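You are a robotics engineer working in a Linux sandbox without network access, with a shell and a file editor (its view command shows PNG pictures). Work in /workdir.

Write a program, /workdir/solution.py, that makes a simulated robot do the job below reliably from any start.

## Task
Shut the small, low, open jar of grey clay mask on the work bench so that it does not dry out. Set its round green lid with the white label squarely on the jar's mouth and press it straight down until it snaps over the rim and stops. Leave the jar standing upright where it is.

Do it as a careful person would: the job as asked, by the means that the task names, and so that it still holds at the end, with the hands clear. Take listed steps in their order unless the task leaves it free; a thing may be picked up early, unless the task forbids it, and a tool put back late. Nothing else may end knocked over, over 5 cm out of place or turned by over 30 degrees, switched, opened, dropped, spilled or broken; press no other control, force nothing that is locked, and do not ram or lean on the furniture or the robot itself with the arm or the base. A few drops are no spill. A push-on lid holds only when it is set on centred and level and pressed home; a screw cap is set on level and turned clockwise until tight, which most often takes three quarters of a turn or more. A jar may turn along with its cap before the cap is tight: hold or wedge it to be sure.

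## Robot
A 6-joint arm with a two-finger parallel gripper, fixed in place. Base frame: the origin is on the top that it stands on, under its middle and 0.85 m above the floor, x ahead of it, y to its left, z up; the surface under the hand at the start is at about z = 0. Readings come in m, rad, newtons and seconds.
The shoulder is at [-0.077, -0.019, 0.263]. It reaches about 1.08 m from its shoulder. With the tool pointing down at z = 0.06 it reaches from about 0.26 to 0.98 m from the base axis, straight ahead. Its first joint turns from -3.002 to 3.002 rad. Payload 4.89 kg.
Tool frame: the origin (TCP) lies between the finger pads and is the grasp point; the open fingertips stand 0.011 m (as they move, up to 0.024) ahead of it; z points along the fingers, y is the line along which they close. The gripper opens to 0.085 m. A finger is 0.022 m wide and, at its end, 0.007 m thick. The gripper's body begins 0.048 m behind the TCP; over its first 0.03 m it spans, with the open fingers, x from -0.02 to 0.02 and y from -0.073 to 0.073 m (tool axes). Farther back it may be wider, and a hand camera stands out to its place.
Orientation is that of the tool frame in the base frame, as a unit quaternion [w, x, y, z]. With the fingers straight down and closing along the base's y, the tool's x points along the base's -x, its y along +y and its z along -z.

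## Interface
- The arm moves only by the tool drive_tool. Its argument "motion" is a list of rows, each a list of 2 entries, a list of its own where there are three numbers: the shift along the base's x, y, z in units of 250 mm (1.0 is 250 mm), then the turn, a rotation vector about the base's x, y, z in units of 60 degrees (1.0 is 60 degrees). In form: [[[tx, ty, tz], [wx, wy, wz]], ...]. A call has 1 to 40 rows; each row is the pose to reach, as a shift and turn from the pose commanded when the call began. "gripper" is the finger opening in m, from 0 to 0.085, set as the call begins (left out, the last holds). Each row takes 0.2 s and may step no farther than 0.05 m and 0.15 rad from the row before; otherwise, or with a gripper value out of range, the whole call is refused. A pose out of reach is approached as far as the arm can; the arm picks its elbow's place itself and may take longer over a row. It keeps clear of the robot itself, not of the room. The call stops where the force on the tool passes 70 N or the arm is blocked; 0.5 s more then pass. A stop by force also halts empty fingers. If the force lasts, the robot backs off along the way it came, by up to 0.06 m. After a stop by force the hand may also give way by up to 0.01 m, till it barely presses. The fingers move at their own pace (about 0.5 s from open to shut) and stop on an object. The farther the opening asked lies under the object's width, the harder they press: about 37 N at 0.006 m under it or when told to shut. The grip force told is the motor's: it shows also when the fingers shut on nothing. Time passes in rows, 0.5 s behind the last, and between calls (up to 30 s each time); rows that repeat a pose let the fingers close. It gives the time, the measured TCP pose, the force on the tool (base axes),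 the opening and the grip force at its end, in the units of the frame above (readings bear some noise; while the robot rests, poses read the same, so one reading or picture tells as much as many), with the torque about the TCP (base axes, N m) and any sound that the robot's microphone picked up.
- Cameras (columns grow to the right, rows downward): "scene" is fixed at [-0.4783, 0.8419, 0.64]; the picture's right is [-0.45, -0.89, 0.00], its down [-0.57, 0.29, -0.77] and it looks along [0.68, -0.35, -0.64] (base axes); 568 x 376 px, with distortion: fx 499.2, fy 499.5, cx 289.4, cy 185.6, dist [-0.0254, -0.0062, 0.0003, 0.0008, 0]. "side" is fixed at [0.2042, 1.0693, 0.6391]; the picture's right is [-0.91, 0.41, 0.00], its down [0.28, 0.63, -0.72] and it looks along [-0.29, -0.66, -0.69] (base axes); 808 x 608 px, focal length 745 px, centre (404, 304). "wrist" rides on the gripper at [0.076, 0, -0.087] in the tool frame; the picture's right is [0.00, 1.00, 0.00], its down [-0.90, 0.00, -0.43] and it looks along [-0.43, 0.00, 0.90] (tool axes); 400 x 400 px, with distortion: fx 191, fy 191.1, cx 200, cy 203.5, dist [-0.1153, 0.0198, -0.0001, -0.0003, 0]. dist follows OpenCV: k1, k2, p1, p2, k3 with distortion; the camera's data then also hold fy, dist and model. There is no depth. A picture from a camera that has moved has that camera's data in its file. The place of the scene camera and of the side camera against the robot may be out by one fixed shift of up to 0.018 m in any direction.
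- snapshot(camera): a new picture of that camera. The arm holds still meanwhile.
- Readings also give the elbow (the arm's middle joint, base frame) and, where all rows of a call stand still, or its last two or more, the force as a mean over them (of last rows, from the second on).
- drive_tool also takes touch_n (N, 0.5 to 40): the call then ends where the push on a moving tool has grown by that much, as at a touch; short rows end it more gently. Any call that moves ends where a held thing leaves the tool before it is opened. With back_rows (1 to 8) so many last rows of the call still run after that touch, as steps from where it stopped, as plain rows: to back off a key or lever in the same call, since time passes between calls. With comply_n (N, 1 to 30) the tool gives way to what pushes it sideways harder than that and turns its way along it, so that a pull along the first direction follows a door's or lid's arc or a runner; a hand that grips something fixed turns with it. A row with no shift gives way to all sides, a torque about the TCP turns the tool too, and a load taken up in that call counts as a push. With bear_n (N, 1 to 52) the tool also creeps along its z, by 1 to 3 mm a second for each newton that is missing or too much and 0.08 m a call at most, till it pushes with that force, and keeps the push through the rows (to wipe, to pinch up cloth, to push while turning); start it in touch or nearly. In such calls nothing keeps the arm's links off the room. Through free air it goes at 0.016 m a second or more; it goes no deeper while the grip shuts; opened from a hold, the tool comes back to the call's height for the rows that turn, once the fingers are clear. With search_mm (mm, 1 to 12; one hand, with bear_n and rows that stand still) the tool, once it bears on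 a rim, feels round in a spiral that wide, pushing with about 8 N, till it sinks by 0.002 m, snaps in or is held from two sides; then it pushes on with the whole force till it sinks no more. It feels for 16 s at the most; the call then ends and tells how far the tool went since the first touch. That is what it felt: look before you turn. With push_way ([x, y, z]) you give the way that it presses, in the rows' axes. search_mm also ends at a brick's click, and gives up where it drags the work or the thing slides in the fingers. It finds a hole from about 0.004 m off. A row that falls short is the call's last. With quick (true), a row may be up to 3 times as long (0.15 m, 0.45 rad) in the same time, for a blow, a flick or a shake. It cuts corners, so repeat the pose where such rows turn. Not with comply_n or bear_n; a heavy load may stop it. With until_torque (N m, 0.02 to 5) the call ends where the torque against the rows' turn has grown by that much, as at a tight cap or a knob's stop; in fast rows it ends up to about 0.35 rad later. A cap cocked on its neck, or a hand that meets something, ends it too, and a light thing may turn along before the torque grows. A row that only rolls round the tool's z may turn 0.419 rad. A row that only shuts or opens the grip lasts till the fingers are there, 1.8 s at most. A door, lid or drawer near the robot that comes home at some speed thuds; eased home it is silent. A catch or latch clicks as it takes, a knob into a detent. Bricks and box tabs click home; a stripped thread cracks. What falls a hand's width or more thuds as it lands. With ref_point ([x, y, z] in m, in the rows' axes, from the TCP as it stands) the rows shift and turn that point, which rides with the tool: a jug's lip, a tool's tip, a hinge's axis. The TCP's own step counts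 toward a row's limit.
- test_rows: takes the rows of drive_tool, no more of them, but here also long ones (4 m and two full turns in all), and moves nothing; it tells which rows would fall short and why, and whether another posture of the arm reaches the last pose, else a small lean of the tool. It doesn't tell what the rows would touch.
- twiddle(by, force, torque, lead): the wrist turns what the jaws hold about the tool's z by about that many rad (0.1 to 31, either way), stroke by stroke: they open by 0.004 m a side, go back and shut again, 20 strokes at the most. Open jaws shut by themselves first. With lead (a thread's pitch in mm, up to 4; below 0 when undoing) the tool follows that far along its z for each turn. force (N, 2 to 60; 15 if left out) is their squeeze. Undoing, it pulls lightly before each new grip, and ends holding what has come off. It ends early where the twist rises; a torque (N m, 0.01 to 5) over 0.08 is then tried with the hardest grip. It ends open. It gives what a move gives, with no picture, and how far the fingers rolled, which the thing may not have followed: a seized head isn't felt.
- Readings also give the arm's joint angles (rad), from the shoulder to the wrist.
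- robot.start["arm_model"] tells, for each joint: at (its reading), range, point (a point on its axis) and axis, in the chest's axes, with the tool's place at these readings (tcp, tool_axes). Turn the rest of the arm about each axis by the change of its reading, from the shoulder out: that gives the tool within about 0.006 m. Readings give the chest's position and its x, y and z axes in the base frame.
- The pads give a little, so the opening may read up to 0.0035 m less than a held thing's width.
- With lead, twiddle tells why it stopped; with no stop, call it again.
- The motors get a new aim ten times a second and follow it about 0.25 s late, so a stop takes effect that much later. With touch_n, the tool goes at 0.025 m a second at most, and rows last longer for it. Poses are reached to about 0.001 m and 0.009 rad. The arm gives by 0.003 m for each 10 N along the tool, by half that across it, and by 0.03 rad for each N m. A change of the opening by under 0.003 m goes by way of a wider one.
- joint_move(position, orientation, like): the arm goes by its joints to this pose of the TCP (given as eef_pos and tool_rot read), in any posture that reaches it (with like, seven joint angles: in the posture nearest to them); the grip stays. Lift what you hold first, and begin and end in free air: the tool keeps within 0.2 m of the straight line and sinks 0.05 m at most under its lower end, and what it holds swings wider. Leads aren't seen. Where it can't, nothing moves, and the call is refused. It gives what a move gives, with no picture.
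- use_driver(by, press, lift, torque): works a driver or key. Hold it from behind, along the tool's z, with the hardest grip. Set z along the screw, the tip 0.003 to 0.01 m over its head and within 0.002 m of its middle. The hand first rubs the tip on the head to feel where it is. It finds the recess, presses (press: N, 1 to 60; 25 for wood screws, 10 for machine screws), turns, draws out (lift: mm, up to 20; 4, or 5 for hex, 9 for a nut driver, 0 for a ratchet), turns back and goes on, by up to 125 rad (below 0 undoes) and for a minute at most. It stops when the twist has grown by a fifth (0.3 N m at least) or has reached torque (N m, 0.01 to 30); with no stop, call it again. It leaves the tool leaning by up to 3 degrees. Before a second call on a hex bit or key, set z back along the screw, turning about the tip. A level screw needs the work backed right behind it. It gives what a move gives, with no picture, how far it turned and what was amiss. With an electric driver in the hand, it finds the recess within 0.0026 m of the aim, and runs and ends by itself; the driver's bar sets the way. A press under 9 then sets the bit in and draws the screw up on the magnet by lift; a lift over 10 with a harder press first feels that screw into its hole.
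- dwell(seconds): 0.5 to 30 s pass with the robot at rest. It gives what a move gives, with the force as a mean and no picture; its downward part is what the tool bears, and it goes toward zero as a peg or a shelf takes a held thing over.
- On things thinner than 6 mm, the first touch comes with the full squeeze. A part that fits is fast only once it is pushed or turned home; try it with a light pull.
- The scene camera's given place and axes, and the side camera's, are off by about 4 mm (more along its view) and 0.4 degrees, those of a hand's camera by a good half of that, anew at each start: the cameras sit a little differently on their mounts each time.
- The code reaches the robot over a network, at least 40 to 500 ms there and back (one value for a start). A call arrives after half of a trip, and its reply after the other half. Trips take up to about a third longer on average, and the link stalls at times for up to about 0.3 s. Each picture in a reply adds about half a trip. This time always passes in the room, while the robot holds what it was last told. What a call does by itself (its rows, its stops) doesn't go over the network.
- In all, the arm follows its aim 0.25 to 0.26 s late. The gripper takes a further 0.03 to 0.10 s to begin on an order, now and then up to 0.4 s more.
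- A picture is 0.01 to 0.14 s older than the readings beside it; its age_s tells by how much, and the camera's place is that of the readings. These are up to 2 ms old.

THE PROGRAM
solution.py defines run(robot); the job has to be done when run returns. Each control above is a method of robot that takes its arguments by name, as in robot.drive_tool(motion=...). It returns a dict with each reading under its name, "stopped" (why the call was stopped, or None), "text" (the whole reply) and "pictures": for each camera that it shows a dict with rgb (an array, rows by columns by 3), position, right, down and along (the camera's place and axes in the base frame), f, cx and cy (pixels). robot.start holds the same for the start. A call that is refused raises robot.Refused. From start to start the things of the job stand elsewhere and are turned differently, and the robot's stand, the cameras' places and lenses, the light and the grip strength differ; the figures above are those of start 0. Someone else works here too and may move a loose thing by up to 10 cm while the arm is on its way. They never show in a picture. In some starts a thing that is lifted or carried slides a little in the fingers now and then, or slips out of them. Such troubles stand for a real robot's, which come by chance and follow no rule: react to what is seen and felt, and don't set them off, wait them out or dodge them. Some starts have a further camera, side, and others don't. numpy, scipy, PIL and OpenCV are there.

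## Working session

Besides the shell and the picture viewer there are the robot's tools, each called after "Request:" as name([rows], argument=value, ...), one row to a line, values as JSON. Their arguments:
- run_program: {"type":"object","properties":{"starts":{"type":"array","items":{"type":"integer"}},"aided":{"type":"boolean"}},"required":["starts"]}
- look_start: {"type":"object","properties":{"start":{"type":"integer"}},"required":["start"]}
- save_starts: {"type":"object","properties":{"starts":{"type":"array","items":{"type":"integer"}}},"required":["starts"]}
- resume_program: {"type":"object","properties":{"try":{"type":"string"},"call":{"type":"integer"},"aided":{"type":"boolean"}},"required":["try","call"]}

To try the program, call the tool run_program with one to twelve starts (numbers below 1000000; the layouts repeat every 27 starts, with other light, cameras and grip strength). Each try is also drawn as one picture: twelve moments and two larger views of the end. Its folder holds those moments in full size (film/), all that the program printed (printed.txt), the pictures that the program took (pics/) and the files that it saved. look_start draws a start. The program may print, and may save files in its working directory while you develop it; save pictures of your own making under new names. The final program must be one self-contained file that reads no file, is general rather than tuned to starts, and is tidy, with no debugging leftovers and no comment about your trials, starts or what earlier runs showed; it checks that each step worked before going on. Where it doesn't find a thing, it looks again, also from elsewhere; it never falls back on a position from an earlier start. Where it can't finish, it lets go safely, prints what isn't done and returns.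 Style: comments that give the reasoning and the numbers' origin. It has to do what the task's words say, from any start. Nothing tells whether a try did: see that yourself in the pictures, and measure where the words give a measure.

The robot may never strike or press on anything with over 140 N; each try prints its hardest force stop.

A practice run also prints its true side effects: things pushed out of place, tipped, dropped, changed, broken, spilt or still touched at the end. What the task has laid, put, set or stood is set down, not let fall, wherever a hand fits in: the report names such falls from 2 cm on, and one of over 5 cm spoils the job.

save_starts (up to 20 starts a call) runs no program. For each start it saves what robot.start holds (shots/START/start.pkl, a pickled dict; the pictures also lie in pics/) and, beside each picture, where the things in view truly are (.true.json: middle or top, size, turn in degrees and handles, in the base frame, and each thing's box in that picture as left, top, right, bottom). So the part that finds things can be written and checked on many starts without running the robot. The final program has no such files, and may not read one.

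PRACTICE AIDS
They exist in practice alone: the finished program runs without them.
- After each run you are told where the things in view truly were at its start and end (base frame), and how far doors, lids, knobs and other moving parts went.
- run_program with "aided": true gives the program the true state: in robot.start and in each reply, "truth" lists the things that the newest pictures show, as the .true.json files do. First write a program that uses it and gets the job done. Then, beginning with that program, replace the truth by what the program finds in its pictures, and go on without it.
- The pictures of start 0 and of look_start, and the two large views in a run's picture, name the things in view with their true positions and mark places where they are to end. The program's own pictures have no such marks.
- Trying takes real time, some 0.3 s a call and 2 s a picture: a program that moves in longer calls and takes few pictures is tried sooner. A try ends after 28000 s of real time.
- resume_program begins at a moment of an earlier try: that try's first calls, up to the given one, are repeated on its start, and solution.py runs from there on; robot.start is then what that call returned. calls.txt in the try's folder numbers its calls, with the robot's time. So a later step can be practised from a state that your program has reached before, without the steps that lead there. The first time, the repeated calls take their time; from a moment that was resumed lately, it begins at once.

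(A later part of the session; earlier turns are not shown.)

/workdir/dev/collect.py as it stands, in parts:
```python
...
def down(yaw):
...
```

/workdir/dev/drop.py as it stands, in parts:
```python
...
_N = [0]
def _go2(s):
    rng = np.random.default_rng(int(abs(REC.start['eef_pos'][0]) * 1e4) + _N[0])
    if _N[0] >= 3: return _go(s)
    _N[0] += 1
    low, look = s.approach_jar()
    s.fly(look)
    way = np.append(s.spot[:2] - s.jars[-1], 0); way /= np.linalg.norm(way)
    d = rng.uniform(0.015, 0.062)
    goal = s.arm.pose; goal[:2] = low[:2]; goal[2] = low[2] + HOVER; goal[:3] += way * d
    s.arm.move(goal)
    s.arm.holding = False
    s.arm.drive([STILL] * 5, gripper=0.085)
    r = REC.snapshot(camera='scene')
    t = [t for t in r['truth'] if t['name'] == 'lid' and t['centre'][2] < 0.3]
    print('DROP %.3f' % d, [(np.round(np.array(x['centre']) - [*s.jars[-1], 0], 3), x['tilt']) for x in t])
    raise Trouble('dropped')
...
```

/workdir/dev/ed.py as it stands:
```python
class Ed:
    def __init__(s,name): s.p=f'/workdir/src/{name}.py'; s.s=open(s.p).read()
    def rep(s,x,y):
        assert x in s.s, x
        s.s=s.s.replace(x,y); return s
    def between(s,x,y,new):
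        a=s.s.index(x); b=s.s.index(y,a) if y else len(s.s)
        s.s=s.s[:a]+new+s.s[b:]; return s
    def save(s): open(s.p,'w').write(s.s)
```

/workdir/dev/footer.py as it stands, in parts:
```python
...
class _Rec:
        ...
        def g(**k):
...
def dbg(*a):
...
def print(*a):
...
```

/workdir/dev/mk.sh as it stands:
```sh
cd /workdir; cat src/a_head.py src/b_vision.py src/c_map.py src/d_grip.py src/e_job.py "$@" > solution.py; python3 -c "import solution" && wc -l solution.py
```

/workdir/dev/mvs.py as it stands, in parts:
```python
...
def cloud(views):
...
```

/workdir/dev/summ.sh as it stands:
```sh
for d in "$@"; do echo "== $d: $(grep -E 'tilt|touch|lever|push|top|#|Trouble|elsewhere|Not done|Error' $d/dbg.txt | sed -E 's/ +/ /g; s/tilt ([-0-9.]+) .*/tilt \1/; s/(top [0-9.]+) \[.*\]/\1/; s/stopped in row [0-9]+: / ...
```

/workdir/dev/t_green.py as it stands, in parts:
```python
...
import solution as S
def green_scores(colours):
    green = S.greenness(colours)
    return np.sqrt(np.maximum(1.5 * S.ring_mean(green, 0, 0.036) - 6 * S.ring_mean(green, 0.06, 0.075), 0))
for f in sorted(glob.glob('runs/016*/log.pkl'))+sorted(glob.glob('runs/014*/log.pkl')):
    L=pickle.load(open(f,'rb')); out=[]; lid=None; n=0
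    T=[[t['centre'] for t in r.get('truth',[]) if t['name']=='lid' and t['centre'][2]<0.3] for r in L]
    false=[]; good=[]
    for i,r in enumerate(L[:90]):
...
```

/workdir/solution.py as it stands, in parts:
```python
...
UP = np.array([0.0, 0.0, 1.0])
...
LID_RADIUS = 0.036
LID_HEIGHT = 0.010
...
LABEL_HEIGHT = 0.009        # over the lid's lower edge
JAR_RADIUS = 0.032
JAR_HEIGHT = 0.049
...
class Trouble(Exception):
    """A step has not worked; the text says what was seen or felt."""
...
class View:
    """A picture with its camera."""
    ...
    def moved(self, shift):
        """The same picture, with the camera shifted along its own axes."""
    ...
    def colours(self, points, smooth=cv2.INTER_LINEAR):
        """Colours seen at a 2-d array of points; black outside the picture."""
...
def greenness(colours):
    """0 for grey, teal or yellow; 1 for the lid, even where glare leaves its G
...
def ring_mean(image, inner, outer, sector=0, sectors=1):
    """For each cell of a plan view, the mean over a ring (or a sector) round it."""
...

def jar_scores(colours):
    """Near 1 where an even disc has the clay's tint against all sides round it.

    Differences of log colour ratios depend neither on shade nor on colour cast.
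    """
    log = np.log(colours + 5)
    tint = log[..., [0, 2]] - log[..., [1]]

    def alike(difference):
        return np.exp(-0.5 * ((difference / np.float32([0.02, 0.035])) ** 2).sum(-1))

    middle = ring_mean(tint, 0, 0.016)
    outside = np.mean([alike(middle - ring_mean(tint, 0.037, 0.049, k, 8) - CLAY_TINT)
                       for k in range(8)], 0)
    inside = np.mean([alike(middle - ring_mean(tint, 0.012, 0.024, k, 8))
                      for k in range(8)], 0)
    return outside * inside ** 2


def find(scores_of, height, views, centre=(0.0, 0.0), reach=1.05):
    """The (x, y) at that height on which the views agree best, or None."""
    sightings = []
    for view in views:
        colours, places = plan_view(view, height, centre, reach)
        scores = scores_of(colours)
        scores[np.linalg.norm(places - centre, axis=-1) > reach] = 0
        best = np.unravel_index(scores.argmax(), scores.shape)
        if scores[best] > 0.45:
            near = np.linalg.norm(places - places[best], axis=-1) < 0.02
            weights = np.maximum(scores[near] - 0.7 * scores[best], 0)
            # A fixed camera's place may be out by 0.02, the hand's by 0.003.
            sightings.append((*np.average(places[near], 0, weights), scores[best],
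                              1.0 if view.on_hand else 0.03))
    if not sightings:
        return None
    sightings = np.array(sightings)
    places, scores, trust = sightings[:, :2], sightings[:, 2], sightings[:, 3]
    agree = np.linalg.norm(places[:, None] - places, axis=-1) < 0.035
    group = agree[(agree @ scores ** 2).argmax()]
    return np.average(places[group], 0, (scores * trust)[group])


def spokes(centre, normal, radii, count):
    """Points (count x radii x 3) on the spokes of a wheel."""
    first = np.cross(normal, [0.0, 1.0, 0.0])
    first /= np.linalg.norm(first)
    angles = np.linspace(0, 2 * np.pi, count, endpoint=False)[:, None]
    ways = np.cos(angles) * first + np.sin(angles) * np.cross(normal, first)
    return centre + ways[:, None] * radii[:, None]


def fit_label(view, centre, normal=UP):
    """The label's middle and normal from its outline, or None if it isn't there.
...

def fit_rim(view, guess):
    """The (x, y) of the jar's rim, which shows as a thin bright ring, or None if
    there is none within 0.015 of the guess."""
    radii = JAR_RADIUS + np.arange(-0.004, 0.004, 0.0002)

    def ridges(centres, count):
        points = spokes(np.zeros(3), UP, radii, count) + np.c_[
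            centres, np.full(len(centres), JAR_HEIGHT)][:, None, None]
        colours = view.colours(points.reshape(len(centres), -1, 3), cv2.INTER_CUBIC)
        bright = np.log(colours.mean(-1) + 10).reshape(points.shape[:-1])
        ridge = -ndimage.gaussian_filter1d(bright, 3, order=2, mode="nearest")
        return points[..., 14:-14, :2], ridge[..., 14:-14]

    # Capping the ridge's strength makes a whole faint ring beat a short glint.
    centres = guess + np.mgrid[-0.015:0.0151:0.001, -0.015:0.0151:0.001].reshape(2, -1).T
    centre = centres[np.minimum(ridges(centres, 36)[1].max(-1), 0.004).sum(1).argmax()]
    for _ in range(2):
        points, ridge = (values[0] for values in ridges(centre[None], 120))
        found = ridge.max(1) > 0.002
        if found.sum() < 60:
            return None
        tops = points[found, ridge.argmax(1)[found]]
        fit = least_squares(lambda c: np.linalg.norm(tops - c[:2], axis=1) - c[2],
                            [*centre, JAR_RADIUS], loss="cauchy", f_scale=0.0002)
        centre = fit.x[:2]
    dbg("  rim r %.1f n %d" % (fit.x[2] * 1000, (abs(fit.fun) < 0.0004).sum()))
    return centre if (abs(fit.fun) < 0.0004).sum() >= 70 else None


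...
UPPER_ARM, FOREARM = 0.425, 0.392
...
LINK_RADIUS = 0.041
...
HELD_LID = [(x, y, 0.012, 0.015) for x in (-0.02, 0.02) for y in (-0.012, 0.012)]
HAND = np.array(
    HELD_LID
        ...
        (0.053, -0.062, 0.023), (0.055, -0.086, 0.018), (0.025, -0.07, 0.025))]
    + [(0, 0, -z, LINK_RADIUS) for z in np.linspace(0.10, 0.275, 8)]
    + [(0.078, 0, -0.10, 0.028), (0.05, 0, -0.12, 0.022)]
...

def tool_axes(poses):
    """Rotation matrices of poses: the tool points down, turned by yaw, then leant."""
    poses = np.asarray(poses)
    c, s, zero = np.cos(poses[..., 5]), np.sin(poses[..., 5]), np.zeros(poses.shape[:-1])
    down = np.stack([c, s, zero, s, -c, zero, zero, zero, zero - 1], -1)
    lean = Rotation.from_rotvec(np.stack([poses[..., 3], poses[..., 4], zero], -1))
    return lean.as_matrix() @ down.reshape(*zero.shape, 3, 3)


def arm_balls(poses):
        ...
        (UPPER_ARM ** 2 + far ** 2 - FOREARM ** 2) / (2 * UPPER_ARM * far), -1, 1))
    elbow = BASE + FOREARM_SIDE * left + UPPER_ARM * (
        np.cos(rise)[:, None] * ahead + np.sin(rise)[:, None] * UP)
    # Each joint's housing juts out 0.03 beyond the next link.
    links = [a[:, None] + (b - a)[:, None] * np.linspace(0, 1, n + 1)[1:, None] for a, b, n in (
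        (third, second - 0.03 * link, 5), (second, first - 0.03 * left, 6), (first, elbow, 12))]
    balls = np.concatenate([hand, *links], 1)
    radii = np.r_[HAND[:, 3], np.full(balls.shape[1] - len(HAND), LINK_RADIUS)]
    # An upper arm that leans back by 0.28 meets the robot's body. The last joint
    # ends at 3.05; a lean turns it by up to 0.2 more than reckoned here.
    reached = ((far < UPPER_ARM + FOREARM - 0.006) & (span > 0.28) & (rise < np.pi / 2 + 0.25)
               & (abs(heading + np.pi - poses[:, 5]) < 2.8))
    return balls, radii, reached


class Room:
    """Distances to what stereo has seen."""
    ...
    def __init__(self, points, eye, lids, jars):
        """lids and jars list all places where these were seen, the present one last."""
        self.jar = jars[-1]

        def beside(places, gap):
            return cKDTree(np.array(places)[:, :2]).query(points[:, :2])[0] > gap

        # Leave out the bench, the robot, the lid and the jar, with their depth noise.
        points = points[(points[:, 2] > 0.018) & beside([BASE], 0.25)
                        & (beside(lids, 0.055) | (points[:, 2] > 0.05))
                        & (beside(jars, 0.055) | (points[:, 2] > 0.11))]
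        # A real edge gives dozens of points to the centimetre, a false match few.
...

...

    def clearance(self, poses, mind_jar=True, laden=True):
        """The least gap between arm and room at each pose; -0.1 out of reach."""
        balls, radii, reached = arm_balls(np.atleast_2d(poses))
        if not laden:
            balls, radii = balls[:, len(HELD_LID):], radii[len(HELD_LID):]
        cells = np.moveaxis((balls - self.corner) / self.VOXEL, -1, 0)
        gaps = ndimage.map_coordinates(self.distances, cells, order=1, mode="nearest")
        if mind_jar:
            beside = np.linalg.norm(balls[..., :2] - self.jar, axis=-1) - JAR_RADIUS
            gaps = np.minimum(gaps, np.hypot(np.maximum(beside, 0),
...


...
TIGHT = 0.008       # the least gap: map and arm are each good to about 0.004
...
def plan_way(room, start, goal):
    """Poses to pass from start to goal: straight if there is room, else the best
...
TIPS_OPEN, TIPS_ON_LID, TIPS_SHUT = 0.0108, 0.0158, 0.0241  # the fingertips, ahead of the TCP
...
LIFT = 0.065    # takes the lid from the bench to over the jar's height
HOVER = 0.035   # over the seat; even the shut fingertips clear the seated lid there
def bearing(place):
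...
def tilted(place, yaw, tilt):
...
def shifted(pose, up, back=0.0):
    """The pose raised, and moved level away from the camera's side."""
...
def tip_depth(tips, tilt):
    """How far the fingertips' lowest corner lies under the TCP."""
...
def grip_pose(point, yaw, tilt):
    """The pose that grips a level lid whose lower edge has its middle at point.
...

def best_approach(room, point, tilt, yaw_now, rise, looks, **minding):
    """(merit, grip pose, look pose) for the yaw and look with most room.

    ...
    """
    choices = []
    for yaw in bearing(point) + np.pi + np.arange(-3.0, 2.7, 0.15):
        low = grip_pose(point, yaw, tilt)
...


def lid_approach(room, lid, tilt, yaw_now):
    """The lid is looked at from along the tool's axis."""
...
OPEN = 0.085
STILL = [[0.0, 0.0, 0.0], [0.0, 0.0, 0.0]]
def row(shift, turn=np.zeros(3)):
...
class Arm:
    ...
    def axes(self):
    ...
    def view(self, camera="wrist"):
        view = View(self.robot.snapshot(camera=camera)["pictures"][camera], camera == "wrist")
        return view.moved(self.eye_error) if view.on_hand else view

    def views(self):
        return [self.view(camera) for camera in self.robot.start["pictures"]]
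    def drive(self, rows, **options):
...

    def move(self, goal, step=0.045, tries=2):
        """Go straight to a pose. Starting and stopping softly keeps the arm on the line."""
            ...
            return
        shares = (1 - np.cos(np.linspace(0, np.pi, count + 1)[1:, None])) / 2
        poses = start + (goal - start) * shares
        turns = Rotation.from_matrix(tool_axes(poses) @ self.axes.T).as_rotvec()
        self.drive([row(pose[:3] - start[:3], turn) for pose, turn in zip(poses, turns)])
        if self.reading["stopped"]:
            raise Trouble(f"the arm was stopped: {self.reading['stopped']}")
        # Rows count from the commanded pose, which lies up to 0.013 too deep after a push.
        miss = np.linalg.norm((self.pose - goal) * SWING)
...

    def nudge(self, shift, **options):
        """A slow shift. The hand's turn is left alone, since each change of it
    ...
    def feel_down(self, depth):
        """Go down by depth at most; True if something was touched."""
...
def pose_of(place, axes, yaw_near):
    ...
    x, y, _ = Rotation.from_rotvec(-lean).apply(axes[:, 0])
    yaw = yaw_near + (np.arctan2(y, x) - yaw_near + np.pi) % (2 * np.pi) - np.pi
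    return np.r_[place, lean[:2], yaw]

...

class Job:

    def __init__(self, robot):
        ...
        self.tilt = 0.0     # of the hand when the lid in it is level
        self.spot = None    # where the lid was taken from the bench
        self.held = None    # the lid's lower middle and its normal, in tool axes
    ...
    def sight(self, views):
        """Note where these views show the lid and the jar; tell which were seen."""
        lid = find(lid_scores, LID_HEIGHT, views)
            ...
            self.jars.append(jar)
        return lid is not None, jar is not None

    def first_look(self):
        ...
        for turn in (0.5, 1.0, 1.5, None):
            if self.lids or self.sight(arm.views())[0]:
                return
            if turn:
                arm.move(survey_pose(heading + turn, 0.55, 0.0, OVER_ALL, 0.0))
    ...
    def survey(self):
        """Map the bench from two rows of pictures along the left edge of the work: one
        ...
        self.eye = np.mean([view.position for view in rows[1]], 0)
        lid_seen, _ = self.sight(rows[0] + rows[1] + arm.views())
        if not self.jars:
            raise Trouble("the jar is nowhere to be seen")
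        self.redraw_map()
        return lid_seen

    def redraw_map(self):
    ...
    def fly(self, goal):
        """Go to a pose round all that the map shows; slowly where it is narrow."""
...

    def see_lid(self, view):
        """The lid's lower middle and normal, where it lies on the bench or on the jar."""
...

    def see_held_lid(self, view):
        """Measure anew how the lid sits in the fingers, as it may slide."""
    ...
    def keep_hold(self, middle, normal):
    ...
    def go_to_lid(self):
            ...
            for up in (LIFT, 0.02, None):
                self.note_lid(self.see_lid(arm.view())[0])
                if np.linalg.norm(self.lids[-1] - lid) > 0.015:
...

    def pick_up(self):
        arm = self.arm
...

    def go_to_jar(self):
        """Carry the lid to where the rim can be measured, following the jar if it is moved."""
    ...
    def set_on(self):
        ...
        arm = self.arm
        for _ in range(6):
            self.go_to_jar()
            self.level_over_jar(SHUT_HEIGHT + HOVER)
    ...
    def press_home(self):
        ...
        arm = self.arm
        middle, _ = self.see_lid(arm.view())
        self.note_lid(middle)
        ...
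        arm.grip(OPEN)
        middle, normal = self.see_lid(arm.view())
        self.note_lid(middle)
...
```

```bash
cd /workdir && cp -r src dev/src_before_odd && cat > /tmp/e5.py <<'EOF'
import sys,re; sys.path.insert(0,'dev')
from ed import Ed
e=Ed('b_vision')
e.rep('''def jar_scores(colours):''','''def green_scores(colours):
    """Over 0.5 where a green patch, at least as large as the lid edge on, lies alone."""
    green = greenness(colours)
    return np.sqrt(np.maximum(1.5 * ring_mean(green, 0, 0.036) - 6 * ring_mean(green, 0.06, 0.075), 0))


def jar_scores(colours):''')
e.rep('''centre=(0.0, 0.0), reach=1.05):
    """The (x, y) at that height on which the views agree best, or None."""''','''centre=(0.0, 0.0), reach=1.05, ruled_out=()):
    """The (x, y) at that height on which the views agree best, or None."""''')
e.rep('''        best = np.unravel_index(scores.argmax(), scores.shape)
''','''        for place in ruled_out:
            scores[np.linalg.norm(places - place, axis=-1) < 0.06] = 0
        best = np.unravel_index(scores.argmax(), scores.shape)
''')
e.rep('''def fit_rim(view, guess):''','''def touching_planes(view, guess):
    """Outward normals of planes through the camera that touch the green patch at the guess."""
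    green = greenness(cv2.resize(view.rgb, None, fx=2, fy=2)) > 0.5
    patches = ndimage.label(ndimage.binary_opening(green))[0]
    y, x = np.nonzero(patches)
    if len(x) == 0:
        return np.zeros((0, 3))
    rays = view.rays(np.c_[x, y] / 2 - 0.25)
    rays /= np.linalg.norm(rays, axis=1, keepdims=True)
    near = np.linalg.norm(np.cross(guess - view.position, rays), axis=1) < 0.05
    # Glare may cut the patch in pieces, so all large ones count.
    sizes = np.bincount(patches[y, x], near)
    rays = rays[sizes[patches[y, x]] > max(0.2 * sizes.max(), 100)]
    if len(rays) == 0:
        return rays
    middle = rays.mean(0) / np.linalg.norm(rays.mean(0))
    ways = spokes(np.zeros(3), middle, np.ones(1), 24)[:, 0]
    planes = ways - ((rays @ ways.T) / (rays @ middle)[:, None]).max(0)[:, None] * middle
    return planes / np.linalg.norm(planes, axis=1, keepdims=True)


def fit_disc(views, guess):
    """The middle and the label's normal of a lid that lies any way, from its outline
    in views from different places; None if the green patch has not the lid's shape."""
    planes = [touching_planes(view, guess) for view in views]
    if sum(len(some) > 0 for some in planes) < 2:
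        return None
    offsets = np.concatenate([some @ view.position for some, view in zip(planes, views)])
    planes = np.concatenate(planes)

    def misses(lid):
        length = np.linalg.norm(lid[3:])
        cosine = np.minimum(abs(planes @ lid[3:]) / length, 1)
        extent = LID_RADIUS * np.sqrt(1 - cosine ** 2) + LID_HEIGHT / 2 * cosine
        return np.append(planes @ lid[:3] + extent - offsets, 0.01 * (length - 1))

    # An outline fits a lean to either side, so start from leans all round.
    fit = min((least_squares(misses, [*guess, *normal], loss="soft_l1", f_scale=0.0005,
                             x_scale=[0.001] * 3 + [0.03] * 3)
               for normal in spokes(0.7 * UP, UP, np.array([0.3, 1.0]), 6).reshape(-1, 3)),
              key=lambda fit: fit.cost)
    middle, normal = fit.x[:3], fit.x[3:] / np.linalg.norm(fit.x[3:])
    dbg("  disc", len(views), middle.round(4), normal.round(2), (np.percentile(abs(fit.fun), [50, 75, 90]) * 1000).round(2))
    if np.percentile(abs(fit.fun), 75) > 0.0015:
        return None
    # The face that is seen most squarely tells the side: the inside is all green.
    view = max(views, key=lambda view: abs((view.position - middle) @ normal))
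    normal *= np.sign((view.position - middle) @ normal)
    inside = greenness(view.colours(spokes(middle, normal, np.array([0.004, 0.008]), 12))).mean()
    return middle, normal if inside < 0.6 else -normal


def fit_rim(view, guess):''')
e.rep('''    first = np.cross(normal, [0.0, 1.0, 0.0])''','''    first = np.cross(normal, [0.0, 1.0, 0.0] if abs(normal[1]) < 0.9 else UP)''')
e.save()

e=Ed('c_map')
e.between('''    # An upper arm that leans back''','''    return balls, radii, reached''','''    # The last joint reads 0 where the link points away from the camera, and ends at 3.05.
    upright = heading + np.pi - poses[:, 5]
    last = np.pi - np.arctan2((link * axes[:, :, 1]).sum(1), (link * axes[:, :, 0]).sum(1))
    last = upright + wrapped(last - upright)
    # An upper arm that leans back by 0.28 meets the robot's body.
    reached = ((far < UPPER_ARM + FOREARM - 0.006) & (span > 0.28) & (rise < np.pi / 2 + 0.25)
               & (abs(last) < 2.9))
''')
e.rep('''def tool_axes(poses):''','''def wrapped(angle):
    return (angle + np.pi) % (2 * np.pi) - np.pi


def tool_axes(poses):''')
e.rep('''        self.jar = jars[-1]
''','''        self.jar = jars[-1]
        self.lid_overhang = 0.0     # of a lid that is held askew, beyond its balls
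''')
e.rep('''        if not laden:
            balls, radii = balls[:, len(HELD_LID):], radii[len(HELD_LID):]
''','''        radii[:len(HELD_LID)] += self.lid_overhang if laden else -np.inf
''')
e.rep('''        if mind_jar:
''','''        # The bench counts for all but the lid and the fingers with their body.
        gaps[:, LOW_BALLS:] = np.minimum(gaps, balls[..., 2])[:, LOW_BALLS:]
        if mind_jar:
''')
e.between('''HAND = np.array(''','''    + [(0, 0, -z, LINK_RADIUS)''','''GRIPPER = [(0, side * y, z, r) for side in (-1, 1) for y, z, r in (
    (0.047, 0.004, 0.012), (0.049, -0.016, 0.013), (0.055, -0.036, 0.018),
    (0.053, -0.062, 0.023), (0.055, -0.086, 0.018), (0.025, -0.07, 0.025))]
LOW_BALLS = len(HELD_LID + GRIPPER)
HAND = np.array(
    HELD_LID + GRIPPER
''')
e.save()

e=Ed('d_grip')
e.rep("def best_approach(",'''def yaws_at(place):
    """Yaws over the whole range of the last joint."""
    return bearing(place) + np.pi + np.arange(-3.0, 2.7, 0.15)


def best_approach(''')
e.rep("for yaw in bearing(point) + np.pi + np.arange(-3.0, 2.7, 0.15):","for yaw in yaws_at(point):")
e.s+='''
# A lid that has fallen may lean on something or lie upside down. It is gripped across
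# its level diameter and pressed on the bench with one edge, till it has turned flat
# between the pads. Its lean is counted like the hand's tilt: pi is upside down.
STEEPEST = np.radians(75)       # a lid on its edge is in balance at about 80 degrees
TILT_RANGE = np.radians([-46, 60])  # camera and wrist clear the bench with the lid on edge
ODD_LIFT = 0.09


def touch_down_tilt(lean):
    """The hand's tilt that makes the lid tip label up, given the lid's lean in an
    upright hand; None if the hand cannot tilt so far."""
    tilt = np.clip(lean, -STEEPEST, STEEPEST) - lean
    return tilt if TILT_RANGE[0] <= tilt <= TILT_RANGE[1] else None


def odd_grip(room, middle, normal, yaw_now):
    """(point to grip, yaw, tilt, the lid's lean in an upright hand) with most room.
    A grip that can turn the lid label up goes before one that can only move it."""
    slope = np.hypot(*normal[:2])
    if middle[2] < LID_HEIGHT:
        point, normal = middle * [1, 1, 0], np.sign(normal[2]) * UP
    else:
        # Where the lid leans, the fingertips have room to reach past its middle.
        point = middle - min(LID_HEIGHT / 2 + LID_RADIUS * slope, 0.012) * UP
    choices = []
    for yaw in yaws_at(middle):
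        ahead, beside = normal[:2] @ [[np.cos(yaw), -np.sin(yaw)], [np.sin(yaw), np.cos(yaw)]]
        lean = wrapped(np.arctan2(-ahead, normal[2]) - 1) + 1
        for tilt in np.radians([-30, -15, 0, 15, 30, 45, 60]) if abs(beside) < 0.15 else ():
            low = grip_pose(point, yaw, tilt)
            way = np.linspace(low, shifted(low, ODD_LIFT), 8)
            gap = room.clearance(way, mind_jar=middle[2] < JAR_HEIGHT, laden=False).min()
            if gap > TIGHT:
                merit = (min(gap, 0.025) + (touch_down_tilt(lean - tilt) is not None)
                         - 0.03 * abs(beside) - 0.002 * abs(lean - tilt) - 0.0015 * abs(yaw - yaw_now))
                choices.append((merit, point, yaw, tilt, lean - tilt))
    if not choices:
        raise Trouble("the map shows no room for the hand where the lid has fallen")
    return max(choices, key=lambda choice: choice[0])[1:]


def laying_way(room, spot, held, lean, yaw_now):
    """Poses that lay the lid flat at the spot, as if its lower edge were a hinge, and
    bring the hand upright. held is the lid's middle in tool axes."""
    if touch_down_tilt(lean) is None:
        lean = wrapped(lean - np.pi)    # it stays upside down, to be turned where there is room
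    tilt = touch_down_tilt(lean)
    choices = []
    for yaw in yaws_at(spot):
        way = []
        for share in np.linspace(1, 0, 30):
            angle = abs(lean + tilt) * share
            pose = tilted(spot, yaw, tilt * share)
            pose[:3] -= tool_axes(pose) @ held
            back = LID_RADIUS * (1 - np.cos(angle)) + LID_HEIGHT / 2 * np.sin(angle)
            way.append(shifted(pose, LID_RADIUS * np.sin(angle) + LID_HEIGHT / 2 * np.cos(angle),
                               np.sign(lean) * back))
        gap = room.clearance(way + [shifted(way[k], LIFT) for k in (0, -1)]).min()
        if gap > TIGHT:
            choices.append((min(gap, 0.025) - 0.0015 * abs(yaw - yaw_now), np.array(way)))
    if not choices:
        raise Trouble("the map shows no room to lay the lid down")
    return max(choices, key=lambda choice: choice[0])[1]

'''
e.save()

e=Ed('e_job')
e.rep('''        poses = start + (goal - start) * shares
        turns = Rotation.from_matrix(tool_axes(poses) @ self.axes.T).as_rotvec()
        self.drive([row(pose[:3] - start[:3], turn) for pose, turn in zip(poses, turns)])
        if self.reading["stopped"]:
            raise Trouble(f"the arm was stopped: {self.reading['stopped']}")
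''','''        self.follow(start + (goal - start) * shares)
''')
e.rep('''    def move(self, goal''','''    def follow(self, poses, **options):
        turns = Rotation.from_matrix(tool_axes(poses) @ self.axes.T).as_rotvec()
        self.drive([row(pose[:3] - self.place, turn) for pose, turn in zip(poses, turns)], **options)
        if self.reading["stopped"]:
            raise Trouble(f"the arm was stopped: {self.reading['stopped']}")

    def move(self, goal''')
e.rep("yaw = yaw_near + (np.arctan2(y, x) - yaw_near + np.pi) % (2 * np.pi) - np.pi\n    return np.r_[place, lean[:2], yaw]","return np.r_[place, lean[:2], yaw_near + wrapped(np.arctan2(y, x) - yaw_near)]")
e.rep("self.spot = None    # where the lid was taken from the bench","self.spot = None    # where the lid was first taken from the bench")
e.rep('''        lid_seen, _ = self.sight(rows[0] + rows[1] + arm.views())
        if not self.jars:
            raise Trouble("the jar is nowhere to be seen")
        self.redraw_map()
        return lid_seen
''','''        views = rows[0] + rows[1] + arm.views()
        self.sight(views)
        if not self.jars:
            raise Trouble("the jar is nowhere to be seen")
        self.redraw_map()
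        return views
''')
e.rep('''        """Note where these views show the lid and the jar; tell which were seen."""''','''        """Note where these views show the lid and the jar."""''')
e.rep("        return lid is not None, jar is not None\n","")
e.rep('''            if self.lids or self.sight(arm.views())[0]:
                return
''','''            if not self.lids:
                self.sight(arm.views())
            if self.lids:
                return
''')
e.between('''    def see_lid(self, view):''','''    def see_held_lid''','''    def see_lid(self):
        """The lid's lower middle and normal, where it lies label up on the bench or the jar."""
        view = self.arm.view()
        for height in (0.0, JAR_HEIGHT):
            place = find(lid_scores, height + LID_HEIGHT, [view], view.position[:2], 0.35)
            label = place is not None and fit_label(view, np.append(place, height + LABEL_HEIGHT))
            if label and lies_ready(label[0] - LABEL_HEIGHT * label[1], label[1]):
                return label[0] - LABEL_HEIGHT * label[1], label[1]
        raise Trouble("the lid does not lie where it was last seen")

    def note_lid(self, middle):
        on_jar = middle[2] > JAR_HEIGHT / 2
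        self.lids.append(middle * [1, 1, on_jar])
        if on_jar and np.linalg.norm(middle[:2] - self.jars[-1]) > JAR_RADIUS:
            self.jars.append(middle[:2])
        self.redraw_map()

    def spots_lid(self):
        """Whether the hand camera shows the lid lying ready; if so it is noted."""
        with contextlib.suppress(Trouble):
            self.note_lid(self.see_lid()[0])
            return True
        return False

    def look_again(self):
        """After a mishap: find lid and jar afresh, if need be in a new survey."""
        around, views = self.arm.place[:2], self.arm.views()
        self.sight(views)
        if not (self.spots_lid() or self.search(views, around) or self.search(self.survey(), around)):
            raise Trouble("the lid is nowhere to be seen")

    def search(self, views, around):
        """Look closely at what is green in the views; True once the lid lies ready."""
        ruled_out = []
        for scores_of, height, reach in [(lid_scores, LID_HEIGHT, 1.0)] + [(green_scores, 0.02, 0.3)] * 3:
            guess = find(scores_of, height, views, around, reach, ruled_out)
            if guess is not None:
                if self.inspect(guess):
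                    return True
                ruled_out.append(guess)
        return False

    def inspect(self, guess):
        """Look at a place from three sides; if the lid lies there, make it lie ready."""
        arm, views = self.arm, []
        for tilt in np.radians([0, 30, -20]):
            # Aiming 0.035 up keeps the fingers over a lid that stands on its edge.
            look = lid_approach(self.room, np.append(guess, 0.035), tilt, arm.pose[5])[2]
            if look is not None:
                self.fly(look)
                if self.spots_lid():
                    return True
                views.append(arm.view())
        lid = fit_disc(views, np.append(guess, 0.025))
        if lid is None:
            return False
        self.turn_label_up(*lid)
        if not self.spots_lid():
            raise Trouble("the lid does not lie label up yet")
        return True

''')
e.rep("self.note_lid(self.see_lid(arm.view())[0])","self.note_lid(self.see_lid()[0])")
e.rep("middle, _ = self.see_lid(arm.view())","middle, _ = self.see_lid()")
e.rep("middle, normal = self.see_lid(arm.view())","middle, normal = self.see_lid()")
e.between('''    def pick_up(self):''','''    def go_to_jar''','''    def close_on(self, point):
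        """From just over it, grip the lid with the fingertips down at the point's height."""
        arm = self.arm
        grip = grip_pose(point, arm.pose[5], self.tilt)
        arm.nudge((grip[:3] - arm.place) * [1, 1, 0])
        if point[2] == 0:
            # Feel for the bench, then leave room for the tips' advance as they close.
            depth = tip_depth(TIPS_OPEN, self.tilt)
            touched = arm.feel_down(arm.place[2] - depth + 0.006)
            if not touched or abs(arm.place[2] - depth) > 0.005:
                raise Trouble("the fingertips did not meet the bench beside the lid")
            arm.bench += arm.place[2] - depth
        arm.nudge((grip[2] - arm.place[2]) * UP)
        arm.grip(0.0)
        # The pads give by up to 0.0035.
        if not -0.005 < arm.reading["opening"] - 2 * LID_RADIUS < 0.002:
            raise Trouble("the fingers did not close on the lid's edge")

    def pick_up(self):
        arm = self.arm
        on_bench = self.lids[-1][2] == 0
        self.close_on(self.lids[-1])
        middle, normal = self.see_lid()
        dbg("  bench %.4f lid z %.4f" % (arm.bench, middle[2]), arm.reading["opening"])
        if on_bench:
            # Here the lid's height is known, which shows what is left of the camera's error.
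            arm.eye_error -= arm.last_view.axes @ UP * middle[2]
            middle[2] = 0
            if self.spot is None:
                self.spot = middle
        self.keep_hold(middle, normal)
        arm.holding = True
        arm.move(shifted(arm.pose, LIFT if on_bench else HOVER), 0.02)

    def turn_label_up(self, middle, normal):
        """Take up a lid that lies any way, and lay it flat where it lay at first."""
        arm = self.arm
        self.lids.append(middle * [1, 1, 0])
        self.redraw_map()
        point, yaw, self.tilt, lean = odd_grip(self.room, middle, normal, arm.pose[5])
        dbg("  odd", point.round(3), round(yaw, 2), np.degrees([self.tilt, lean]).round())
        self.fly(shifted(grip_pose(point, yaw, self.tilt), ODD_LIFT))
        arm.move(shifted(grip_pose(point, yaw, self.tilt), 0.02), 0.02)
        self.close_on(point)
        self.keep_hold(np.append(middle[:2], max(middle[2], LID_HEIGHT / 2)), normal)
        arm.holding = True
        arm.move(shifted(arm.pose, ODD_LIFT), 0.02)

        self.room.lid_overhang = 0.02
        way = laying_way(self.room, self.lids[-1] if self.spot is None else self.spot,
                         self.held[0] * [1, 0, 1], lean, yaw)
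        self.fly(shifted(way[0], LIFT))
        arm.move(shifted(way[0], 0.012), 0.02)
        # Asked for 0.002 under its width, the pads hold the lid but let it turn.
        arm.drive([STILL] * 3, gripper=2 * LID_RADIUS - 0.002)
        if not arm.feel_down(0.025):
            raise Trouble("the lid's edge did not meet the bench")
        arm.follow(way - way[0] + arm.pose, bear_n=10, push_way=[0, 0, -1])
        arm.grip(OPEN)
        arm.move(shifted(arm.pose, ODD_LIFT), 0.02)

''')
e.rep('''        view = View(self.robot.snapshot(camera=camera)["pictures"][camera], camera == "wrist")
        return view.moved(self.eye_error) if view.on_hand else view
''','''        view = View(self.robot.snapshot(camera=camera)["pictures"][camera], camera == "wrist")
        self.last_view = view
        return view.moved(self.eye_error) if view.on_hand else view
''')
e.rep('''class Job:
''','''def lies_ready(middle, normal):
    """Whether a lid with this lower middle lies about level, on the bench or on the jar."""
    return normal[2] > 0.95 and (abs(middle[2]) < 0.005 or abs(middle[2] - JAR_HEIGHT) < 0.01)


class Job:
''')
e.rep("for _ in range(6):\n        with job","for _ in range(8):\n        with job")
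e.save()
s=open('dev/drop.py').read().replace("if _N[0] >= 3","if _N[0] >= 2"); open('dev/drop.py','w').write(s)
EOF
python3 /tmp/e5.py && sh dev/mk.sh dev/footer.py dev/drop.py && python3 - <<'EOF'
import sys,pickle,time,numpy as np
import solution as S
for d in ('016_start1003','016_start1012','016_start16','016_start22','016_start1004','016_start1007'):
    P,eye,lids,jars=pickle.load(open(f'runs/{d}/cloud.pkl','rb')); L=pickle.load(open(f'runs/{d}/log.pkl','rb'))
    t=[t for r in L for t in r.get('truth',[]) if t['name']=='lid' and t['centre'][2]<0.3][-1]; c=np.array(t['centre'])
    t0=time.time(); room=S.Room(P.astype(float),eye,lids+[c*[1,1,0]],jars); t1=time.time()
    a=np.radians(t['tilt']); e=c[:2]-jars[-1]; e/=np.linalg.norm(e); n=np.r_[e*np.sin(a),np.cos(a)]
    pt,yaw,tilt,lean=S.odd_grip(room,c,n,3.0); g=S.grip_pose(pt,yaw,tilt); held=S.tool_axes(g).T@(c-g[:3])
    room.lid_overhang=0.02
    w=S.laying_way(room,lids[1]*[1,1,0],held,lean,yaw)
    print(d,'%.1fs'%(t1-t0),round(yaw,2),np.degrees([tilt,lean]).round(),(held*1000).round(1),room.clearance(g,laden=False).round(3),w[0].round(3),room.clearance(w).min().round(3),len(S.plan_way(room,S.shifted(g,.09),S.shifted(w[0],S.LIFT))),'%.1fs'%(time.time()-t1))
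EOF
```

```text
1376 solution.py
016_start1003 1.4s 5.1 [ 60. 120.] [-6.5  0.  14.2] [0.013] [ 0.022  0.885  0.042  0.761 -0.195  4.461] 0.029 1 0.1s
016_start1012 1.0s 4.95 [ 60. 120.] [-6.5 -0.  14.2] [0.013] [ 0.024  0.834  0.042  0.761 -0.195  4.461] 0.029 1 1.4s
016_start16 1.0s 4.78 [ 60. 120.] [-6.5 -0.  14.2] [0.013] [ 0.022  0.784  0.042  0.762 -0.19   4.467] 0.029 1 1.3s
016_start22 1.2s 5.69 [ 60. 120.] [-6.5 -0.  14.2] [0.013] [ 0.022  0.835  0.042  0.761 -0.193  4.464] 0.029 1 0.1s
016_start1004 1.1s 4.75 [45.  4.] [-1.7 -0.   8.6] [0.037] [0.02  0.816 0.016 0.    0.    4.761] 0.041 1 0.1s
016_start1007 1.0s 1.91 [  0. -57.] [0.  0.  4.1] [0.022] [0.01  0.84  0.037 0.    0.    1.914] 0.029 1 0.8s
```

```bash
cd /workdir && python3 - <<'EOF'
import sys; sys.path.insert(0,'dev')
from ed import Ed
e=Ed('e_job')
e.rep('''            self.jars.append(middle[:2])
        self.redraw_map()
''','''            self.jars.append(middle[:2])
            self.redraw_map()
''')
e.rep('''        self.sight(views)
        if not (self.spots_lid() or''','''        self.sight(views)
        self.redraw_map()
        if not (self.spots_lid() or''')
e.save()
EOF
sh dev/mk.sh dev/footer.py dev/drop.py; sed -i "s/tilt|touch/disc|odd|DROP|tilt|touch/; s/cut -c1-70/cut -c1-90/" dev/summ.sh
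```

```text
1377 solution.py
```

Request:
run_program(starts=[1007,1004,1003], aided=true)

```text
start 1007: the program ran to its end; ended at 296 s after 184 calls; force stops 0; side effects: none; picture: runs/017_start1007/film.png
truly, at the start (base frame, m): clay mask jar middle [0.128, 0.467, 0.025], turned 40.0 degrees; measuring jug middle [0.29, 0.38, 0.073], turned -120.0 degrees; open refill pouch middle [0.25, 0.57, 0.126], turned 82.0 degrees; plastic tumbler middle [0.47, 0.52, 0.046], turned -90.0 degrees; spray nozzle middle [0.24, 0.752, 0.27], turned to 90.0 degrees (shut 0.0, open 90.0); trigger middle [0.24, 0.767, 0.238], turned to -0.0 degrees (shut 0.0, open 19.0); bottle brush middle [0.175, 0.05, 0.032], turned -88.0 degrees; washing up bowl middle [0.4, 0.05, 0.075], turned -90.0 degrees; spray head middle [0.24, 0.8, 0.149], turned -90.0 degrees
truly, at the end (base frame, m): clay mask jar middle [0.13, 0.467, 0.025], turned 40.0 degrees; lid middle [0.13, 0.467, 0.048], turned -117.0 degrees; open refill pouch middle [0.25, 0.57, 0.126], turned 82.0 degrees; measuring jug middle [0.29, 0.38, 0.073], turned -120.0 degrees; spray nozzle middle [0.24, 0.752, 0.27], turned to 90.0 degrees (shut 0.0, open 90.0); trigger middle [0.24, 0.767, 0.238], turned to -0.0 degrees (shut 0.0, open 19.0); spray head middle [0.24, 0.8, 0.149], turned -90.0 degrees; spray bottle middle [0.24, 0.8, 0.119], turned -90.0 degrees; plastic tumbler middle [0.47, 0.52, 0.046], turned -90.0 degrees; middle bench drawer middle [0.071, 0.63, -0.138], slid to 0.0 (shut 0.0, open 0.34); bottle brush middle [0.175, 0.05, 0.032], turned -88.0 degrees
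truly, parts that move: spray nozzle turns from 0 (shut) to 90 (open) degrees: 90 at the start, 90 to 90 on the way, 90 at the end; trigger turns from 0 (shut) to 19 (open) degrees: -0 at the start, -0 to -0 on the way, -0 at the end; shower gel bottle flip lid turns from 0 (shut) to 150 (open) degrees: -0 at the start, -0 to -0 on the way, -0 at the end; junior shampoo bottle flip lid turns from 0 (shut) to 150 (open) degrees: -0 at the start, -0 to -0 on the way, -0 at the end; middle bench drawer slides from 0 (shut) to 340 (open) mm: 0 at the start, 0 to 0 on the way, 0 at the end; left bench drawer slides from 0 (shut) to 340 (open) mm: 0 at the start, 0 to 0 on the way, 0 at the end; right bench drawer slides from 0 (shut) to 340 (open) mm: 0 at the start, 0 to 0 on the way, 0 at the end
DROP 0.044 [(array([-0.009,  0.036,  0.034]), 65)]
Trouble: dropped.
Trouble: the lid's edge did not meet the bench.
DROP 0.046 [(array([-0.02 ,  0.044,  0.032]), 56)]
Trouble: dropped.
Trouble: the lid's edge did not meet the bench.
The jar is shut.

start 1004: the program ran to its end; ended at 281 s after 174 calls; force stops 0; side effects: none; picture: runs/017_start1004/film.png
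truly, at the start (base frame, m): clay mask jar middle [0.048, 0.501, 0.025], turned -177.0 degrees
truly, at the end (base frame, m): clay mask jar middle [0.05, 0.5, 0.025], turned -178.0 degrees; lid middle [0.05, 0.5, 0.048], turned -93.0 degrees; open refill pouch middle [0.25, 0.57, 0.126], turned 82.0 degrees; spray nozzle middle [0.24, 0.752, 0.27], turned to 90.0 degrees (shut 0.0, open 90.0); measuring jug middle [0.29, 0.38, 0.073], turned -120.0 degrees; trigger middle [0.24, 0.766, 0.238], turned to -0.0 degrees (shut 0.0, open 19.0); spray head middle [0.24, 0.799, 0.149], turned -90.0 degrees; spray bottle middle [0.24, 0.8, 0.119], turned -90.0 degrees; middle bench drawer middle [0.072, 0.63, -0.138], slid to 0.0 (shut 0.0, open 0.34); vial cap middle [0.369, 0.7, 0.054], turned -90.0 degrees; oil vial middle [0.369, 0.7, 0.029], turned -90.0 degrees
truly, parts that move: spray nozzle turns from 0 (shut) to 90 (open) degrees: 90 at the start, 90 to 90 on the way, 90 at the end; trigger turns from 0 (shut) to 19 (open) degrees: -0 at the start, -0 to -0 on the way, -0 at the end; shower gel bottle flip lid turns from 0 (shut) to 150 (open) degrees: -0 at the start, -0 to -0 on the way, -0 at the end; junior shampoo bottle flip lid turns from 0 (shut) to 150 (open) degrees: -0 at the start, -0 to -0 on the way, -0 at the end; middle bench drawer slides from 0 (shut) to 340 (open) mm: 0 at the start, 0 to 0 on the way, 0 at the end; right bench drawer slides from 0 (shut) to 340 (open) mm: 0 at the start, 0 to 0 on the way, 0 at the end
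DROP 0.019 [(array([-0.012,  0.043,  0.032]), 53)]
Trouble: dropped.
DROP 0.041 [(array([-0.009,  0.042,  0.032]), 55)]
Trouble: dropped.
The jar is shut.

start 1003: the program ran to its end; ended at 189 s after 136 calls; force stops 0; side effects: none; picture: runs/017_start1003/film.png
truly, at the start (base frame, m): clay mask jar middle [-0.009, 0.555, 0.025], turned -155.0 degrees; open refill pouch middle [0.25, 0.62, 0.126], turned 82.0 degrees; spray nozzle middle [0.24, 0.802, 0.27], turned to 90.0 degrees (shut 0.0, open 90.0); trigger middle [0.24, 0.816, 0.238], turned to -0.0 degrees (shut 0.0, open 19.0); spray head middle [0.24, 0.849, 0.149], turned -90.0 degrees; lid middle [0.02, 0.87, 0.005], turned -90.0 degrees; spray bottle middle [0.24, 0.85, 0.119], turned -90.0 degrees; middle bench drawer middle [0.072, 0.68, -0.138], slid to 0.0 (shut 0.0, open 0.34); measuring jug middle [0.29, 0.43, 0.073], turned -120.0 degrees
truly, at the end (base frame, m): clay mask jar middle [-0.009, 0.556, 0.025], turned -155.0 degrees; lid middle [-0.009, 0.556, 0.048], turned -60.0 degrees; open refill pouch middle [0.25, 0.62, 0.126], turned 82.0 degrees; spray nozzle middle [0.24, 0.802, 0.27], turned to 90.0 degrees (shut 0.0, open 90.0); trigger middle [0.24, 0.816, 0.238], turned to -0.0 degrees (shut 0.0, open 19.0); measuring jug middle [0.29, 0.43, 0.073], turned -120.0 degrees; spray head middle [0.24, 0.849, 0.149], turned -90.0 degrees; middle bench drawer middle [0.072, 0.68, -0.138], slid to 0.0 (shut 0.0, open 0.34); spray bottle middle [0.24, 0.85, 0.119], turned -90.0 degrees
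truly, parts that move: spray nozzle turns from 0 (shut) to 90 (open) degrees: 90 at the start, 90 to 90 on the way, 90 at the end; trigger turns from 0 (shut) to 19 (open) degrees: -0 at the start, -0 to -0 on the way, -0 at the end; middle bench drawer slides from 0 (shut) to 340 (open) mm: 0 at the start, 0 to 0 on the way, 0 at the end; left bench drawer slides from 0 (shut) to 340 (open) mm: 0 at the start, 0 to 0 on the way, 0 at the end
Trouble: the lid has slipped out of the fingers.
DROP 0.052 [(array([0.002, 0.043, 0.034]), 63)]
Trouble: dropped.
Trouble: the lid has slipped out of the fingers.
The jar is shut.
```

```bash
cd /workdir && sh dev/summ.sh runs/017_*
```

```text
== runs/017_start1003:  34 tilt 0.0| 47 # 47 None the held thing left the tool| 47 Trouble: the lid has slipped out of the fingers.| 53 tilt 0.0| 71 DROP 0.052 [(array([0.002, 0.043, 0.034]), 63)]| 71 Trouble: dropped.| 86 disc 3 [-0.0021 0.5913 0.0333] [-0.12 -0.89 -0.45] [0.52 1.1 1.98]| 86 odd [-0.002 0.591 0.021] 4.52 [60. 3.]| 94 # 94 None the held thing left the tool| 94 Trouble: the lid has slipped out of the fingers.|100 tilt 0.0|122 # 122 snap the force on the tool changed by as much as was asked|122 touch True [-0.2 -0.1 43.7]|123 push [-0.1 1.6 41.9] True|131 top 0.0517 True|
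== runs/017_start1004:  34 tilt 0.0| 52 DROP 0.019 [(array([-0.012, 0.043, 0.032]), 53)]| 52 Trouble: dropped.| 67 disc 3 [0.0366 0.5414 0.0315] [-0.22 0.76 0.6 ] [0.24 0.38 0.54]| 67 odd [0.037 0.541 0.02 ] 5.06 [60. -7.]| 82 tilt 0.0| 99 DROP 0.041 [(array([-0.009, 0.042, 0.032]), 55)]| 99 Trouble: dropped.|123 disc 3 [0.0412 0.5408 0.032 ] [-0.21 0.79 0.58] [0.49 1.1 1.97]|123 odd [0.041 0.541 0.02 ] 4.9 [60. -5.]|138 tilt 0.0|159 touch True [ 0.3 0.4 48.8]|160 lever [ 2.5 -7.6] [ 0.6 0.2 44.4] [1.6, -0.8, 8.7]|161 # 161 snap None|161 push [ 0.7 0.6 43.3] True|169 top 0.052 True|
== runs/017_start1007:  36 tilt 0.0| 54 DROP 0.044 [(array([-0.009, 0.036, 0.034]), 65)]| 54 Trouble: dropped.| 69 disc 3 [0.116 0.5022 0.032 ] [-0.36 0.85 0.4 ] [0.53 0.94 1.35]| 69 odd [0.116 0.502 0.02 ] 1.9 [ 0. -66.]| 79 Trouble: the lid's edge did not meet the bench.| 87 tilt 0.0|103 DROP 0.046 [(array([-0.02 , 0.044, 0.032]), 56)]|103 Trouble: dropped.|119 disc 3 [0.1243 0.5077 0.0304] [-0.08 0.84 0.54] [0.49 0.92 1.55]|119 odd [0.124 0.508 0.018] 1.74 [ 0. -57.]|129 Trouble: the lid's edge did not meet the bench.|137 tilt 0.0|158 touch True [ 0.2 0.3 47.9]|159 lever [ -1.9 -12.8] [ 0.3 1.4 46.9] [0.2, -0.2, 10.2]|170 # 170 snap the force on the tool changed by as much as was asked|170 touch True [-0.2 -1.3 43.8]|171 push [ 0.5 -0.8 43.5] True|179 top 0.0516 True|
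```

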